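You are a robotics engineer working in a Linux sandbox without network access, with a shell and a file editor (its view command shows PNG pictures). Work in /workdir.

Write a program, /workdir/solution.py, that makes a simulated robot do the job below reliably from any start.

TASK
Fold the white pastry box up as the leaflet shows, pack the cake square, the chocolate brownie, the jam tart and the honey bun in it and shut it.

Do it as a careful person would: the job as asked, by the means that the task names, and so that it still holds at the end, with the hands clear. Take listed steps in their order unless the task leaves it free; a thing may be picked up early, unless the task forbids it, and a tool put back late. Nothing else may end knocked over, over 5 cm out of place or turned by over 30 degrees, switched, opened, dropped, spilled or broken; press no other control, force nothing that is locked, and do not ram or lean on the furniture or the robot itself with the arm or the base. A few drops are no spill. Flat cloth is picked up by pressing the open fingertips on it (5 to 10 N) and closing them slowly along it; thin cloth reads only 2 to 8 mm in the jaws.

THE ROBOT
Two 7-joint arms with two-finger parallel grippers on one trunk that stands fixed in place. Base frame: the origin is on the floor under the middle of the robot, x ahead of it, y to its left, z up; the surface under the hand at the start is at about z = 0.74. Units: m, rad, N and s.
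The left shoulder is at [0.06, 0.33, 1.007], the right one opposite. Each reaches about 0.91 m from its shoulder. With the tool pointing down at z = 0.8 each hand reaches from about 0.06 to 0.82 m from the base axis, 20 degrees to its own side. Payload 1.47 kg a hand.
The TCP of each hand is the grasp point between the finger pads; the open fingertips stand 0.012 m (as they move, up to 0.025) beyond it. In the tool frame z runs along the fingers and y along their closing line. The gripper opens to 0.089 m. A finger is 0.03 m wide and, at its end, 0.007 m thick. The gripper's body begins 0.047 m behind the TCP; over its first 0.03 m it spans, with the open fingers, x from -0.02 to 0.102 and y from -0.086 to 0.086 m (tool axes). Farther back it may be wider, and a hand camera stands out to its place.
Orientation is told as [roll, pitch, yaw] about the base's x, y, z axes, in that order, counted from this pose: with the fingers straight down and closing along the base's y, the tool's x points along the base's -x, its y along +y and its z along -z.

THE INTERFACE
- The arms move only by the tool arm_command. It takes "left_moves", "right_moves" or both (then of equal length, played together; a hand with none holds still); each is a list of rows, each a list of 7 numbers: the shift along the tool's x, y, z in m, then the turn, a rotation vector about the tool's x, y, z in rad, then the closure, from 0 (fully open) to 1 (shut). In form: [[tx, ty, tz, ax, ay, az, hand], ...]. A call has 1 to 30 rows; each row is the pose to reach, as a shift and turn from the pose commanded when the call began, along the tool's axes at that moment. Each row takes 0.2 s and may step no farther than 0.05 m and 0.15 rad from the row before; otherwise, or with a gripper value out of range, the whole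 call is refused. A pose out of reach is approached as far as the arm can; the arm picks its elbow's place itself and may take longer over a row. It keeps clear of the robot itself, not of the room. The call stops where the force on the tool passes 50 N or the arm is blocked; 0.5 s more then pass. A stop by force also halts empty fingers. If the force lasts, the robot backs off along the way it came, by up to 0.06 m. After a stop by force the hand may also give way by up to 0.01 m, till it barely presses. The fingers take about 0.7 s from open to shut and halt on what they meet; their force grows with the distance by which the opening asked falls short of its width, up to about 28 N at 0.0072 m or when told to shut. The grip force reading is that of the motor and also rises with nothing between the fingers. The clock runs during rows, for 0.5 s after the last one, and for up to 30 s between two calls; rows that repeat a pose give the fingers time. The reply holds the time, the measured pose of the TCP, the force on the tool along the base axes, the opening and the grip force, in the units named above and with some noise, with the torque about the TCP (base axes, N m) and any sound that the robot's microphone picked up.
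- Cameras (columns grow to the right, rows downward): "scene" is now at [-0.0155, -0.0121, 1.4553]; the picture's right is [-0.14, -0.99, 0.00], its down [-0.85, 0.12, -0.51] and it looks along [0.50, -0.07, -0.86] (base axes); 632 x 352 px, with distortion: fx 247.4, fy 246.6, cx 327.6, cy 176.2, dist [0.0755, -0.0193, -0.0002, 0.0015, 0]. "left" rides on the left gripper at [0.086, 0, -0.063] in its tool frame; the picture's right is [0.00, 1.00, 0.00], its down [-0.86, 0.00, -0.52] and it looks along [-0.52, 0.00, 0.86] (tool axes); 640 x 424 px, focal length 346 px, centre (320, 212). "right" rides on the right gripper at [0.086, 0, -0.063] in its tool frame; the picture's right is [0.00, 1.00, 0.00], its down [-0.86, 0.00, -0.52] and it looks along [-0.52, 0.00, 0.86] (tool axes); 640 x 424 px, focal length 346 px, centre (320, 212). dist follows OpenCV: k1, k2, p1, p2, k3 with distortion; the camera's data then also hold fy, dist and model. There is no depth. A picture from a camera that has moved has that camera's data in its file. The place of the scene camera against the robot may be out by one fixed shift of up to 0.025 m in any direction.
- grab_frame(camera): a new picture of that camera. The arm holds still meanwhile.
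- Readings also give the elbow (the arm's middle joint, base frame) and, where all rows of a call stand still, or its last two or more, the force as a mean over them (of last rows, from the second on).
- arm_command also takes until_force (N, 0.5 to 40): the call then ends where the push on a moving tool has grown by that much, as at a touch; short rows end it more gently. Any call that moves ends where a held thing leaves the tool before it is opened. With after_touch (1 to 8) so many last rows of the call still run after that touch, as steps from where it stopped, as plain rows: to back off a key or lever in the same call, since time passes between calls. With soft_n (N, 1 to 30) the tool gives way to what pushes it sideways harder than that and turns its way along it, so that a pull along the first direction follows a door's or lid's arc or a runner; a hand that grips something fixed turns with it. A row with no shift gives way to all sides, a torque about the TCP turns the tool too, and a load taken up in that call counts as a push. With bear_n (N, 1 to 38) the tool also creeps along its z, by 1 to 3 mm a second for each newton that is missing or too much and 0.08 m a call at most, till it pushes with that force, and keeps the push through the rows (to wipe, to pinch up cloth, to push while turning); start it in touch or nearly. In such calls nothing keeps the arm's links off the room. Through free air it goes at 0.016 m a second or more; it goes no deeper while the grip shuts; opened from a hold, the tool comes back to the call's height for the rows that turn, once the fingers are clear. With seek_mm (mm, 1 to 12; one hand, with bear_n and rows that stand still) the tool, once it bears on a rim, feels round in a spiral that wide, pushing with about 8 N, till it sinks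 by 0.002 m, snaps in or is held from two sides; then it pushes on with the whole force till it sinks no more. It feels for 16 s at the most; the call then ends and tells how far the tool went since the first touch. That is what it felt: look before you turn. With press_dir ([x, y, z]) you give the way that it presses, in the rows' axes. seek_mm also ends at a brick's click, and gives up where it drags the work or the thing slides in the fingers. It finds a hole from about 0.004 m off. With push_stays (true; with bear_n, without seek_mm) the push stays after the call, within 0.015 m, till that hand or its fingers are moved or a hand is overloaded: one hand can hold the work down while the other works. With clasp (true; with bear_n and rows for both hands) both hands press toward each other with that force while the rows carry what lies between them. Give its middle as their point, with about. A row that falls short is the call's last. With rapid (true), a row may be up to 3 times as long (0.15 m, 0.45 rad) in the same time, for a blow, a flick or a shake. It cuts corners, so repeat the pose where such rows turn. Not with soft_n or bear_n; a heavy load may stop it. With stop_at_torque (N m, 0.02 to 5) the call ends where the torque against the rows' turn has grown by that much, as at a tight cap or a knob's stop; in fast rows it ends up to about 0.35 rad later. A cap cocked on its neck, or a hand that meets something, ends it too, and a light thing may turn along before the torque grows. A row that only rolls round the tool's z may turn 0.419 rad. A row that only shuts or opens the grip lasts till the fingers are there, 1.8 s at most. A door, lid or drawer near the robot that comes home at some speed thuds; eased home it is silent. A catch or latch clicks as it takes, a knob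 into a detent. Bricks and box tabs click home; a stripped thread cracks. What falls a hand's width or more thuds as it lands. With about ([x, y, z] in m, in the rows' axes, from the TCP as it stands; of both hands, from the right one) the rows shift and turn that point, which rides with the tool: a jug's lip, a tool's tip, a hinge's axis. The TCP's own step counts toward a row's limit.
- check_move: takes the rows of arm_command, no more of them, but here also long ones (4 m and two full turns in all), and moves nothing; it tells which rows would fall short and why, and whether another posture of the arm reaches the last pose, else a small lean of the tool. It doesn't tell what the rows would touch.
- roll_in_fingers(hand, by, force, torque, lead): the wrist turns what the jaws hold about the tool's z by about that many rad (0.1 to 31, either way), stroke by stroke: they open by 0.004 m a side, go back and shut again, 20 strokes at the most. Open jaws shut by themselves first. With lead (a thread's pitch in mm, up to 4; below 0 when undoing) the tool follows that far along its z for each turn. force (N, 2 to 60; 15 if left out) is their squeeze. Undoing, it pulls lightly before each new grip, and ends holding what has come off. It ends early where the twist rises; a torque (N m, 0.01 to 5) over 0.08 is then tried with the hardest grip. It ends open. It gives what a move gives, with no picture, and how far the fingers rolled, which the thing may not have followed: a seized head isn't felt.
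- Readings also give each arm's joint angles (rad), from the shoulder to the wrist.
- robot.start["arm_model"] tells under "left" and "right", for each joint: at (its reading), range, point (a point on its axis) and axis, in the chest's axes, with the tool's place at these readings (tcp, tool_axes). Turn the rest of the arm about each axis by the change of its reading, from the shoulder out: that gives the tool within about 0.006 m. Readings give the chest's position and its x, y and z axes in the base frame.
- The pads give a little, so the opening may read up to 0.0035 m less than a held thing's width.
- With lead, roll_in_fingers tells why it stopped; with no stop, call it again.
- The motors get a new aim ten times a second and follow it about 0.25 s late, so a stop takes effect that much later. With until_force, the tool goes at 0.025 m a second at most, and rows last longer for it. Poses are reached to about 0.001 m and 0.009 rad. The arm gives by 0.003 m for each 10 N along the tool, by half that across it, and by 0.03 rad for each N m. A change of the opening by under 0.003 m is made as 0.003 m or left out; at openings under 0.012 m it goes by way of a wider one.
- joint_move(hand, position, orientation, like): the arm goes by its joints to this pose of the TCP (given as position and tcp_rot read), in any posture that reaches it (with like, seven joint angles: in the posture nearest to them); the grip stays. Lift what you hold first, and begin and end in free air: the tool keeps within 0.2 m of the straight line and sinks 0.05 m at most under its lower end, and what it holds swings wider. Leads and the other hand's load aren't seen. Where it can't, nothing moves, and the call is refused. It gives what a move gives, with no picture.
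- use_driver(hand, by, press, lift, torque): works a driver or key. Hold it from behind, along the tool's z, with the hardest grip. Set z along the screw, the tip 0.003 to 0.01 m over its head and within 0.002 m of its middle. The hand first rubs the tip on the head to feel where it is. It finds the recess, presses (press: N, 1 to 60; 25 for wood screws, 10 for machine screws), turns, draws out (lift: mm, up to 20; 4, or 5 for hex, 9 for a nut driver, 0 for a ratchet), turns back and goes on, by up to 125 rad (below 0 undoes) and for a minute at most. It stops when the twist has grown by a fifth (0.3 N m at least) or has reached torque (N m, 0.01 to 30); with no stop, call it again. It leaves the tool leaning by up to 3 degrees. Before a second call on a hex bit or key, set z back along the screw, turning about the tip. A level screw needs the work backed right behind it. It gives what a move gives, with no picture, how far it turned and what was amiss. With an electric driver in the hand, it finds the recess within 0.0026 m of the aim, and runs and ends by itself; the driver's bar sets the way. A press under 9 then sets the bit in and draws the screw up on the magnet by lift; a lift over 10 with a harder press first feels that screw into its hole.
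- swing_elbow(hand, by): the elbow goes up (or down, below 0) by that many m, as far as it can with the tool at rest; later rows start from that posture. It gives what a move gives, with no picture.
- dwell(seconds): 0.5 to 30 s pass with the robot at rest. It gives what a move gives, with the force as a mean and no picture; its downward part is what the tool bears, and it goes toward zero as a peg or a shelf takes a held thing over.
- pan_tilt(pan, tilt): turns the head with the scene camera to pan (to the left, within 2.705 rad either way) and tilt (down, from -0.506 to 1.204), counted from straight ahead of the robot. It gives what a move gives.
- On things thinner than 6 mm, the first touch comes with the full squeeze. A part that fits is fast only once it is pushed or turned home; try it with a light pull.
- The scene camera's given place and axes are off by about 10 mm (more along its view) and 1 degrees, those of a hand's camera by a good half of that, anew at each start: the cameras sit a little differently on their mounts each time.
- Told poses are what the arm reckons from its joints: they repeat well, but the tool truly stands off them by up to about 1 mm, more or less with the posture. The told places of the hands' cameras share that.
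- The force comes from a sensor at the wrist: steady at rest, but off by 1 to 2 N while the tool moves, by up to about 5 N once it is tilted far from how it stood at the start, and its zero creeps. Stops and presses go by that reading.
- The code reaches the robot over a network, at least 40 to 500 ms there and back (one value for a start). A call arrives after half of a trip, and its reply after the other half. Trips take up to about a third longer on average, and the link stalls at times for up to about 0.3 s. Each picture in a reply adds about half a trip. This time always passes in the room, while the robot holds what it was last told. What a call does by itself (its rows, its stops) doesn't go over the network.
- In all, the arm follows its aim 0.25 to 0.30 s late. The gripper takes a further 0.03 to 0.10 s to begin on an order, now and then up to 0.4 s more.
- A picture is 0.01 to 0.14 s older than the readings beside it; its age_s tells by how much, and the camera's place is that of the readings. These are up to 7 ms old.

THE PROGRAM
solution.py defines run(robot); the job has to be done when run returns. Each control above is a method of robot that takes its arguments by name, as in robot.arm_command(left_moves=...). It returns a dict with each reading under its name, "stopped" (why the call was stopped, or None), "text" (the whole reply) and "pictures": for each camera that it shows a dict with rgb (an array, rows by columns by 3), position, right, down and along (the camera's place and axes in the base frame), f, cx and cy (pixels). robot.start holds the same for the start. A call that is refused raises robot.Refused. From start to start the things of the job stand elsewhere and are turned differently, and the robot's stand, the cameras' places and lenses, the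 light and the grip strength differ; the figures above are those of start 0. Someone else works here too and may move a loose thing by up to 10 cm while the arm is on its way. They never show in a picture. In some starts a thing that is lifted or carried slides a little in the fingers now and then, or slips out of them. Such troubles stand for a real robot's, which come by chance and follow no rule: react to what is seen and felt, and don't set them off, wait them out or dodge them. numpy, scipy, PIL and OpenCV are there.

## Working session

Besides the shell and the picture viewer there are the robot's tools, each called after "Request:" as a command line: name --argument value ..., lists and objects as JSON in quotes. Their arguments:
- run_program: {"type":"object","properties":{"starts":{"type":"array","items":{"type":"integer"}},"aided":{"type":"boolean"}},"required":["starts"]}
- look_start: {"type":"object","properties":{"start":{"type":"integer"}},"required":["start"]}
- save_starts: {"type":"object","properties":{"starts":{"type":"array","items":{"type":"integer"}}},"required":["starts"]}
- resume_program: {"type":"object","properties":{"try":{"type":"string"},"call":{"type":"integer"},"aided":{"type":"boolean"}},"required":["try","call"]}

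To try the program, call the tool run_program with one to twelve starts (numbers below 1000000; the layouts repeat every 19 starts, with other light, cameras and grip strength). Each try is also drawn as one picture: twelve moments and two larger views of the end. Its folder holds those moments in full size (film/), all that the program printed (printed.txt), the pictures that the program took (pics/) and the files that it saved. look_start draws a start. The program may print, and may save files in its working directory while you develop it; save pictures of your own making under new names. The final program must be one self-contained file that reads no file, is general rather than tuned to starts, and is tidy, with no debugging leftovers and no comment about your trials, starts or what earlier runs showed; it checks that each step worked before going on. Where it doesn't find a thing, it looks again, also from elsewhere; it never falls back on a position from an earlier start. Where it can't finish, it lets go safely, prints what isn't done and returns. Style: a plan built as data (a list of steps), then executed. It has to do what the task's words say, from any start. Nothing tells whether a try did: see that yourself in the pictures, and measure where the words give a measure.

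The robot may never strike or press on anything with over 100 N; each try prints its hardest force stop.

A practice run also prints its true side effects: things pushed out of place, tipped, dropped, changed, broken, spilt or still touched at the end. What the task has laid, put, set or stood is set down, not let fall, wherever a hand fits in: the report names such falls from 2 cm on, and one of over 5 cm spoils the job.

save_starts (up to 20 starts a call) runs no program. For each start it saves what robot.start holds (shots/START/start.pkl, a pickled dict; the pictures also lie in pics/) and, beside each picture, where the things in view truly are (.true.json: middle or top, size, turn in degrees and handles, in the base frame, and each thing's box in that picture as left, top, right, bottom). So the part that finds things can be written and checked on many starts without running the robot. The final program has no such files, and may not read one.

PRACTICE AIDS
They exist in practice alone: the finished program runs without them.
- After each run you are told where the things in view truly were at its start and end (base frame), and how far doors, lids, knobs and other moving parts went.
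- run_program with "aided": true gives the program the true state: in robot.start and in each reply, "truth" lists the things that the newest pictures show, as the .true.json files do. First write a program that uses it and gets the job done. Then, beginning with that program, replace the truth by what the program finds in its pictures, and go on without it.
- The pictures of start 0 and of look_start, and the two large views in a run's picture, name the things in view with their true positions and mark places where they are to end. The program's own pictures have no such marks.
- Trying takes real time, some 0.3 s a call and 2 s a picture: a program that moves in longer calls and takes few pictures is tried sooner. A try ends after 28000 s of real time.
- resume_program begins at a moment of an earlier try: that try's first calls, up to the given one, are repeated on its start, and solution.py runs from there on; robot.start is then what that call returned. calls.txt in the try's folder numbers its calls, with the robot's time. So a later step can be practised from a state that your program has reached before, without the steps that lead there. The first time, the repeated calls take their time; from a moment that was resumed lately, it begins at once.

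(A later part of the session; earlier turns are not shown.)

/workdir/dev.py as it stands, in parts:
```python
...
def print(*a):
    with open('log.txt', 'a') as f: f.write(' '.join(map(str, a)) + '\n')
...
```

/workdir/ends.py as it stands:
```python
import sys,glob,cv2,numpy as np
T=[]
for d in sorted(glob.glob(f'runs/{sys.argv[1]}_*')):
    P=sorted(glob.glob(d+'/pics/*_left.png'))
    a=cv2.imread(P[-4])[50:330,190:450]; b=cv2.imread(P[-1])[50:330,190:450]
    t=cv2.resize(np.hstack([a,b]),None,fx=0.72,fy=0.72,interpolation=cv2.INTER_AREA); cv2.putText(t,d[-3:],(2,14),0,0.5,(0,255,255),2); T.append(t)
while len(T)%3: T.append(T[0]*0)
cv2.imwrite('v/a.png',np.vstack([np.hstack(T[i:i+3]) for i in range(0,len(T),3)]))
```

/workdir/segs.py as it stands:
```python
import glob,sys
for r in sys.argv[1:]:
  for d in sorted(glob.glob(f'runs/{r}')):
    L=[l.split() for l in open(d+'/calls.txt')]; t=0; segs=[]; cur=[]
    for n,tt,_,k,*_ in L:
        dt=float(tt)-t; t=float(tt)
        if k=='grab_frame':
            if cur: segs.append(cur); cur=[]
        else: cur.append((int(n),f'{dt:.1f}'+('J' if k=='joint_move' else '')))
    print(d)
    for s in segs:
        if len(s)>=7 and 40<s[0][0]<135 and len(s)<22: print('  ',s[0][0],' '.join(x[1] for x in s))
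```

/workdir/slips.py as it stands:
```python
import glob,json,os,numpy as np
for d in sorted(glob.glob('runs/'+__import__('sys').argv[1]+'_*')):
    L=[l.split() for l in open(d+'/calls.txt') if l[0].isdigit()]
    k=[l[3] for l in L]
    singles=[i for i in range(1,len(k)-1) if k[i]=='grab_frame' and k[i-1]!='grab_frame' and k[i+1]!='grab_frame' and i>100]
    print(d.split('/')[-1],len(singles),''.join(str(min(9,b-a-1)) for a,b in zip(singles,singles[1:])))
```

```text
truly, at the start (base frame, m): white pastry box middle [0.52, -0.183, 0.741], turned 169.0 degrees; cake square middle [0.488, 0.128, 0.752], turned 4.0 degrees; white pastry box inside top [0.52, -0.185, 0.743], turned 169.0 degrees; chocolate brownie middle [0.372, 0.099, 0.751], turned -98.0 degrees; jam tart middle [0.594, 0.082, 0.75], turned 118.0 degrees; honey bun middle [0.348, -0.048, 0.752], turned 18.0 degrees; white pastry box right side middle [0.416, -0.163, 0.741], turned to 0.0 degrees (shut 90.0, open 0.0); white pastry box right back ear middle [0.395, -0.272, 0.741], turned to 0.0 degrees (shut 90.0, open 0.0); white pastry box right front ear middle [0.438, -0.053, 0.741], turned to -0.0 degrees (shut 90.0, open 0.0); white pastry box back wall middle [0.499, -0.293, 0.741], turned to -0.0 degrees (shut 90.0, open 0.0); white pastry box front wall middle [0.542, -0.074, 0.741], turned to -0.0 degrees (shut 90.0, open 0.0); folded yellow t-shirt middle [0.46, 0.351, 0.77], turned -89.0 degrees; white pastry box wall top middle [0.547, -0.047, 0.741], turned to -0.0 degrees (shut 90.0, open 0.0); white pastry box inner wall middle [0.552, -0.02, 0.741], turned to 0.0 degrees (shut 90.0, open 0.0); white pastry box left side middle [0.624, -0.204, 0.741], turned to 0.0 degrees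 (shut 90.0, open 0.0); folded pink t-shirt middle [0.466, 0.357, 0.75], turned -91.0 degrees
truly, at the end (base frame, m): white pastry box inside top [0.421, 0.0, 0.743], turned -180.0 degrees; white pastry box wall top middle [0.421, 0.085, 0.791], turned to 88.6 degrees (shut 90.0, open 0.0); white pastry box lid middle [0.421, -0.006, 0.79], turned to 93.0 degrees (shut 90.0, open 0.0); white pastry box lid flap middle [0.421, 0.077, 0.769], turned to 86.7 degrees (shut 90.0, open 0.0); white pastry box inner wall middle [0.421, 0.081, 0.767], turned to 90.6 degrees (shut 90.0, open 0.0); white pastry box front wall middle [0.421, 0.088, 0.766], turned to 89.4 degrees (shut 90.0, open 0.0); white pastry box left lid wing middle [0.497, -0.003, 0.771], turned to 90.8 degrees (shut 90.0, open 0.0); white pastry box right lid wing middle [0.344, -0.003, 0.771], turned to 91.1 degrees (shut 90.0, open 0.0); white pastry box left side middle [0.502, 0.001, 0.766], turned to 90.5 degrees (shut 90.0, open 0.0); white pastry box right side middle [0.339, 0.001, 0.766], turned to 90.5 degrees (shut 90.0, open 0.0); white pastry box back wall middle [0.421, -0.086, 0.766], turned to 87.4 degrees (shut 90.0, open 0.0); folded yellow t-shirt middle [0.46, 0.351, 0.77], turned -89.0 degrees; folded pink t-shirt middle [0.466, 0.357, 0.75], turned -91.0 degrees; box leaflet middle [0.749, -0.304, 0.873], turned -95.0 degrees; t-shirt leaflet middle [0.789, 0.25, 0.873], turned -90.0 degrees
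truly, parts that move: white pastry box right side turns from 90 (shut) to 0 (open) degrees: 0 at the start, 0 to 137.5 on the way, 90.5 at the end; white pastry box right back ear turns from 90 (shut) to 0 (open) degrees: 0 at the start, -5.1 to 172 on the way, 89.5 at the end; white pastry box right front ear turns from 90 (shut) to 0 (open) degrees: -0 at the start, -4 to 172 on the way, 89.6 at the end; white pastry box back wall turns from 90 (shut) to 0 (open) degrees: -0 at the start, -1.3 to 90.7 on the way, 87.4 at the end; white pastry box front wall turns from 90 (shut) to 0 (open) degrees: -0 at the start, -0 to 93.5 on the way, 89.4 at the end; white pastry box wall top turns from 90 (shut) to 0 (open) degrees: -0 at the start, -0 to 97.3 on the way, 88.6 at the end; white pastry box inner wall turns from 90 (shut) to 0 (open) degrees: 0 at the start, 0 to 110.3 on the way, 90.6 at the end; white pastry box left side turns from 90 (shut) to 0 (open) degrees: 0 at the start, 0 to 141.7 on the way, 90.5 at the end

start 198: the program ran to its end; ended at 557 s after 281 calls; force stops 0; side effects: none; picture: runs/115_start198/film.png
truly, at the start (base frame, m): white pastry box middle [0.368, -0.248, 0.741], turned 177.0 degrees; cake square middle [0.525, 0.1, 0.752], turned 12.0 degrees; white pastry box inside top [0.368, -0.249, 0.743], turned 177.0 degrees; chocolate brownie middle [0.486, 0.001, 0.751], turned -114.0 degrees; jam tart middle [0.541, 0.197, 0.75], turned -64.0 degrees; honey bun middle [0.401, 0.108, 0.752], turned 76.0 degrees; white pastry box left side middle [0.474, -0.254, 0.741], turned to 0.0 degrees (shut 90.0, open 0.0); white pastry box back wall middle [0.361, -0.359, 0.741], turned to -0.0 degrees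 (shut 90.0, open 0.0); white pastry box front wall middle [0.375, -0.137, 0.741], turned to -0.0 degrees (shut 90.0, open 0.0); white pastry box right side middle [0.262, -0.242, 0.741], turned to -0.0 degrees (shut 90.0, open 0.0); white pastry box left back ear middle [0.467, -0.365, 0.741], turned to 0.0 degrees (shut 90.0, open 0.0); white pastry box wall top middle [0.376, -0.109, 0.741], turned to -0.0 degrees (shut 90.0, open 0.0); white pastry box left front ear middle [0.481, -0.142, 0.741], turned to -0.0 degrees (shut 90.0, open 0.0); folded yellow t-shirt middle [0.41, 0.351, 0.77], turned -89.0 degrees; white pastry box right back ear middle [0.256, -0.352, 0.741], turned to 0.0 degrees (shut 90.0, open 0.0); white pastry box right front ear middle [0.269, -0.129, 0.741], turned to -0.0 degrees (shut 90.0, open 0.0)
truly, at the end (base frame, m): white pastry box inside top [0.421, 0.001, 0.743], turned 180.0 degrees; white pastry box wall top middle [0.421, 0.087, 0.79], turned to 91.0 degrees (shut 90.0, open 0.0); white pastry box lid middle [0.421, -0.004, 0.79], turned to 92.9 degrees (shut 90.0, open 0.0); white pastry box inner wall middle [0.421, 0.083, 0.766], turned to 88.1 degrees (shut 90.0, open 0.0); white pastry box front wall middle [0.421, 0.09, 0.766], turned to 89.4 degrees (shut 90.0, open 0.0); white pastry box right lid wing middle [0.345, -0.001, 0.771], turned to 91.2 degrees (shut 90.0, open 0.0); white pastry box left lid wing middle [0.498, -0.001, 0.771], turned to 90.8 degrees (shut 90.0, open 0.0); white pastry box right side middle [0.34, 0.003, 0.766], turned to 91.4 degrees (shut 90.0, open 0.0); white pastry box left side middle [0.503, 0.003, 0.766], turned to 90.4 degrees (shut 90.0, open 0.0); white pastry box back wall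 middle [0.421, -0.085, 0.766], turned to 87.4 degrees (shut 90.0, open 0.0); folded yellow t-shirt middle [0.41, 0.351, 0.77], turned -89.0 degrees; folded pink t-shirt middle [0.416, 0.357, 0.75], turned -91.0 degrees; t-shirt leaflet middle [0.739, 0.25, 0.873], turned -90.0 degrees; box leaflet middle [0.716, -0.327, 0.873], turned -90.0 degrees
truly, parts that move: white pastry box left side turns from 90 (shut) to 0 (open) degrees: 0 at the start, 0 to 141.2 on the way, 90.4 at the end; white pastry box back wall turns from 90 (shut) to 0 (open) degrees: -0 at the start, -0 to 90.8 on the way, 87.4 at the end; white pastry box front wall turns from 90 (shut) to 0 (open) degrees: -0 at the start, -0 to 92.8 on the way, 89.4 at the end; white pastry box right side turns from 90 (shut) to 0 (open) degrees: -0 at the start, -0 to 136.9 on the way, 91.4 at the end; white pastry box left back ear turns from 90 (shut) to 0 (open) degrees: 0 at the start, -13.8 to 172 on the way, 89.5 at the end; white pastry box wall top turns from 90 (shut) to 0 (open) degrees: -0 at the start, -0 to 98.5 on the way, 91 at the end; white pastry box left front ear turns from 90 (shut) to 0 (open) degrees: -0 at the start, -13.8 to 172 on the way, 89.6 at the end; white pastry box right back ear turns from 90 (shut) to 0 (open) degrees: 0 at the start, -4.6 to 172 on the way, 89.5 at the end

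start 199: the program ran to its end; ended at 643 s after 288 calls; force stops 0; side effects: none; picture: runs/115_start199/film.png
truly, at the start (base frame, m): white pastry box middle [0.443, -0.153, 0.741], turned 154.0 degrees; cake square middle [0.426, 0.114, 0.752], turned 160.0 degrees; white pastry box inside top [0.442, -0.154, 0.743], turned 154.0 degrees; chocolate brownie middle [0.449, 0.207, 0.751], turned 43.0 degrees; jam tart middle [0.313, 0.032, 0.75], turned 109.0 degrees; honey bun middle [0.332, 0.239, 0.752], turned 159.0 degrees; white pastry box back wall middle [0.395, -0.253, 0.741], turned to -0.0 degrees (shut 90.0, open 0.0); white pastry box right side middle [0.347, -0.107, 0.741], turned to 0.0 degrees (shut 90.0, open 0.0); white pastry box left side middle [0.538, -0.199, 0.741], turned to 0.0 degrees (shut 90.0, open 0.0); white pastry box right back ear middle [0.299, -0.207, 0.741], turned to 0.0 degrees (shut 90.0, open 0.0); white pastry box front wall middle [0.49, -0.052, 0.741], turned to 0.0 degrees (shut 90.0, open 0.0); white pastry box left back ear middle [0.491, -0.299, 0.741], turned to 0.0 degrees (shut 90.0, open 0.0); white pastry box wall top middle [0.502, -0.027, 0.741], turned to -0.0 degrees (shut 90.0, open 0.0); white pastry box right front ear middle [0.395, -0.006, 0.741], turned to -0.0 degrees (shut 90.0, open 0.0); white pastry box left front ear middle [0.587, -0.097, 0.741], turned to -0.0 degrees (shut 90.0, open 0.0); box leaflet middle [0.7, -0.208, 0.873], turned -93.0 degrees
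truly, at the end (base frame, m): white pastry box inside top [0.421, 0.003, 0.743], turned 180.0 degrees; white pastry box wall top middle [0.421, 0.088, 0.791], turned to 89.5 degrees (shut 90.0, open 0.0); white pastry box lid middle [0.421, -0.003, 0.79], turned to 93.2 degrees (shut 90.0, open 0.0); white pastry box lid flap middle [0.421, 0.08, 0.769], turned to 86.5 degrees (shut 90.0, open 0.0); white pastry box inner wall middle [0.421, 0.084, 0.766], turned to 89.7 degrees (shut 90.0, open 0.0); white pastry box front wall middle [0.421, 0.091, 0.766], turned to 89.4 degrees (shut 90.0, open 0.0); white pastry box right lid wing middle [0.344, 0.001, 0.77], turned to 91.9 degrees (shut 90.0, open 0.0); white pastry box left lid wing middle [0.497, 0.0, 0.771], turned to 91.8 degrees (shut 90.0, open 0.0); white pastry box right side middle [0.339, 0.005, 0.766], turned to 89.3 degrees (shut 90.0, open 0.0); white pastry box left side middle [0.502, 0.005, 0.766], turned to 90.1 degrees (shut 90.0, open 0.0); white pastry box back wall middle [0.421, -0.083, 0.766], turned to 87.5 degrees (shut 90.0, open 0.0); box leaflet middle [0.7, -0.208, 0.873], turned -93.0 degrees; folded yellow t-shirt middle [0.41, 0.401, 0.77], turned -89.0 degrees; folded pink t-shirt middle [0.416, 0.407, 0.75], turned -91.0 degrees; t-shirt leaflet middle [0.739, 0.3, 0.873], turned -90.0 degrees
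truly, parts that move: white pastry box back wall turns from 90 (shut) to 0 (open) degrees: -0 at the start, -1.1 to 91 on the way, 87.5 at the end; white pastry box right side turns from 90 (shut) to 0 (open) degrees: 0 at the start, 0 to 137.1 on the way, 89.3 at the end; white pastry box left side turns from 90 (shut) to 0 (open) degrees: 0 at the start, 0 to 140.7 on the way, 90.1 at the end; white pastry box right back ear turns from 90 (shut) to 0 (open) degrees: 0 at the start, -5.3 to 172 on the way, 89.6 at the end; white pastry box front wall turns from 90 (shut) to 0 (open) degrees: 0 at the start, 0 to 91.6 on the way, 89.4 at the end; white pastry box left back ear turns from 90 (shut) to 0 (open) degrees: 0 at the start, -12.8 to 172 on the way, 89.5 at the end; white pastry box wall top turns from 90 (shut) to 0 (open) degrees: -0 at the start, -0 to 98.5 on the way, 89.5 at the end; white pastry box right front ear turns from 90 (shut) to 0 (open) degrees: -0 at the start, -3.5 to 172 on the way, 89.6 at the end
```

```bash
cd /workdir; cat runs/115*/printed.txt; python slips.py 115; python ends.py 115; python segs.py 115_start190
```

```text
115_start188 24 12313112413112313112413
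115_start189 27 12112313112313112313112313
115_start190 24 12313112313112313112313
115_start191 35 1231131123131121125121112313112313
115_start192 25 123131123113112313112313
115_start193 24 12413112413112313112313
115_start194 24 12313112413112313112313
115_start195 24 12313112313112313112413
115_start196 26 1241311212413112313112313
115_start197 24 12313112413112413112313
115_start198 24 12413112413112313112313
115_start199 24 12313112413112313112413
runs/115_start190
   49 2.3 1.4 1.6 2.8 4.5 3.0 2.0 1.2 2.0
   60 2.6 1.4 1.6 2.2 4.6 2.7 2.2 2.3 1.3
   71 2.9 5.4 1.4 1.7 1.8 3.7 3.1 2.1 1.2 5.5
   83 2.5 5.6 1.5 1.6 1.0 3.6 3.0 2.2 1.2 5.4
   103 4.1 6.2 1.4 1.7 4.8 1.6 1.2 2.0 2.6 3.6 5.4
```

View /workdir/v/a.png

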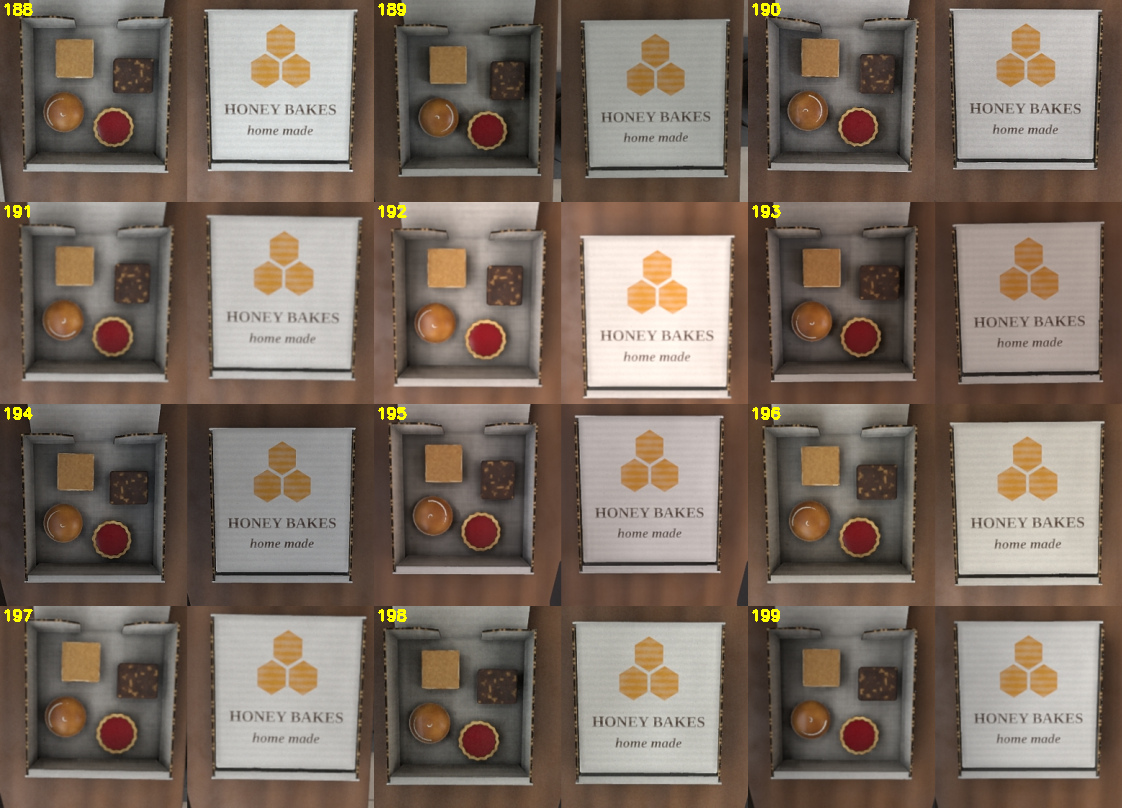

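```bash
cd /workdir && python - <<'E'
import glob,cv2,numpy as np
def singles(s):
    d=f'runs/115_start{s}'
    L=[l.split() for l in open(d+'/calls.txt') if l[0].isdigit()]; k=[l[3] for l in L]
    P=[p for p in sorted(glob.glob(d+'/pics/*.png')) if not p.split('/')[-1].startswith('000')]
    g=[i for i in range(len(k)) if k[i]=='grab_frame']
    P=P[-len(g):]
    return [P[g.index(i)] for i in range(1,len(k)-1) if k[i]=='grab_frame' and k[i-1]!='grab_frame' and k[i+1]!='grab_frame' and i>100]
T=[]
for s,idx in ((191,range(15,31)),(189,range(0,4)),(196,range(6,10)),(192,range(2,10))):
    S=singles(s)
    for i in idx:
        im=cv2.resize(cv2.imread(S[i]),(160,106),interpolation=cv2.INTER_AREA); cv2.putText(im,f"{s}:{S[i].split('/')[-1][:3]}",(2,12),0,0.4,(0,255,255),1); T.append(im)
cv2.imwrite('v/a.png',np.vstack([np.hstack(T[i:i+8]) for i in range(0,len(T),8)]))
for s in (194,195):
    L=[l.split() for l in open(f'runs/115_start{s}/calls.txt')]; n=0; out=[]
    for l in L:
        if l[3]=='grab_frame':
            if n: out.append(n); n=0
        else: n+=1
    print(s,' '.join(map(str,out)))
E
```

```text
194 2 1 1 1 1 1 5 5 5 10 8 9 8 9 9 10 10 6 11 31 6 19 12 1 1 2 3 1 3 1 1 2 4 1 3 1 1 2 3 1 3 1 1 2 3 1 3 5 15 1
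195 2 1 1 1 1 1 1 5 10 8 9 9 10 10 6 11 26 6 19 12 1 1 2 3 1 3 1 1 2 3 1 3 1 1 2 3 1 3 1 1 2 4 1 3 5 16 1
```

View /workdir/v/a.png

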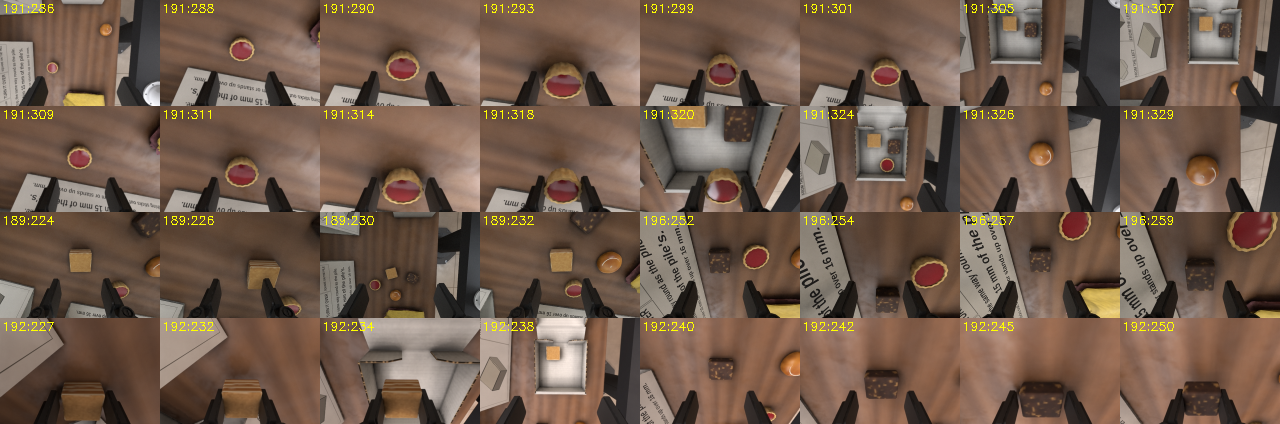

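```bash
cd /workdir && cmp solution.py final_v7.py && echo identical && python -m py_compile solution.py && grep -nE "^(import|from) " solution.py; grep -nE "print\(|open\(|truth|pickle|imwrite|imread|TODO|start [0-9]|run [0-9]" solution.py; grep -nE "^\s*#" solution.py | grep -v -- '-----' | cut -c1-150; python -m pyflakes solution.py 2>&1 | head
```

```text
identical
6:import re
7:from collections import namedtuple
8:from contextlib import suppress
10:import cv2
11:import numpy as np
12:from scipy.ndimage import rank_filter, uniform_filter1d
13:from scipy.spatial.transform import Rotation
1632:            print(f"Could not {step.name}: {trouble}. Not done: " + "; ".join(rest.name for rest in PLAN[i:]))
629:# grips: the openings that hold it without a dent, one for each of its widths;
630:# period: the turn that leaves its shape as it was, 0 if it is round;
631:# tones: the least and the greatest brightness, red over green and green over blue, against the table's wood;
632:# sharpness: the share of its outline that stands out against the wood; nuts: how many show on its top at least.
1191:    # The fingers are quicker than the arm, so they close a row behind it; else they would shove the tray.
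1567:# folds: for each fold that the step moves, the angle that it should rest at and the least that will do.
1568:# A fold that cameras can't make out has no angle given; the step itself then tells where it is.
1569:# remedy: what is done before the step is tried again.
python3.13: No module named pyflakes
```

```bash
cd /workdir && cmp solution.py final_v7.py && echo "identical to tested version" && python3 -m py_compile solution.py && echo compiles && wc -l solution.py && grep -nE "open\(|pickle|imwrite|\.save\(|truth|np\.load" solution.py; grep -nE "^(import|from) " solution.py
```

```text
identical to tested version
compiles
1633 solution.py
6:import re
7:from collections import namedtuple
8:from contextlib import suppress
10:import cv2
11:import numpy as np
12:from scipy.ndimage import rank_filter, uniform_filter1d
13:from scipy.spatial.transform import Rotation
```

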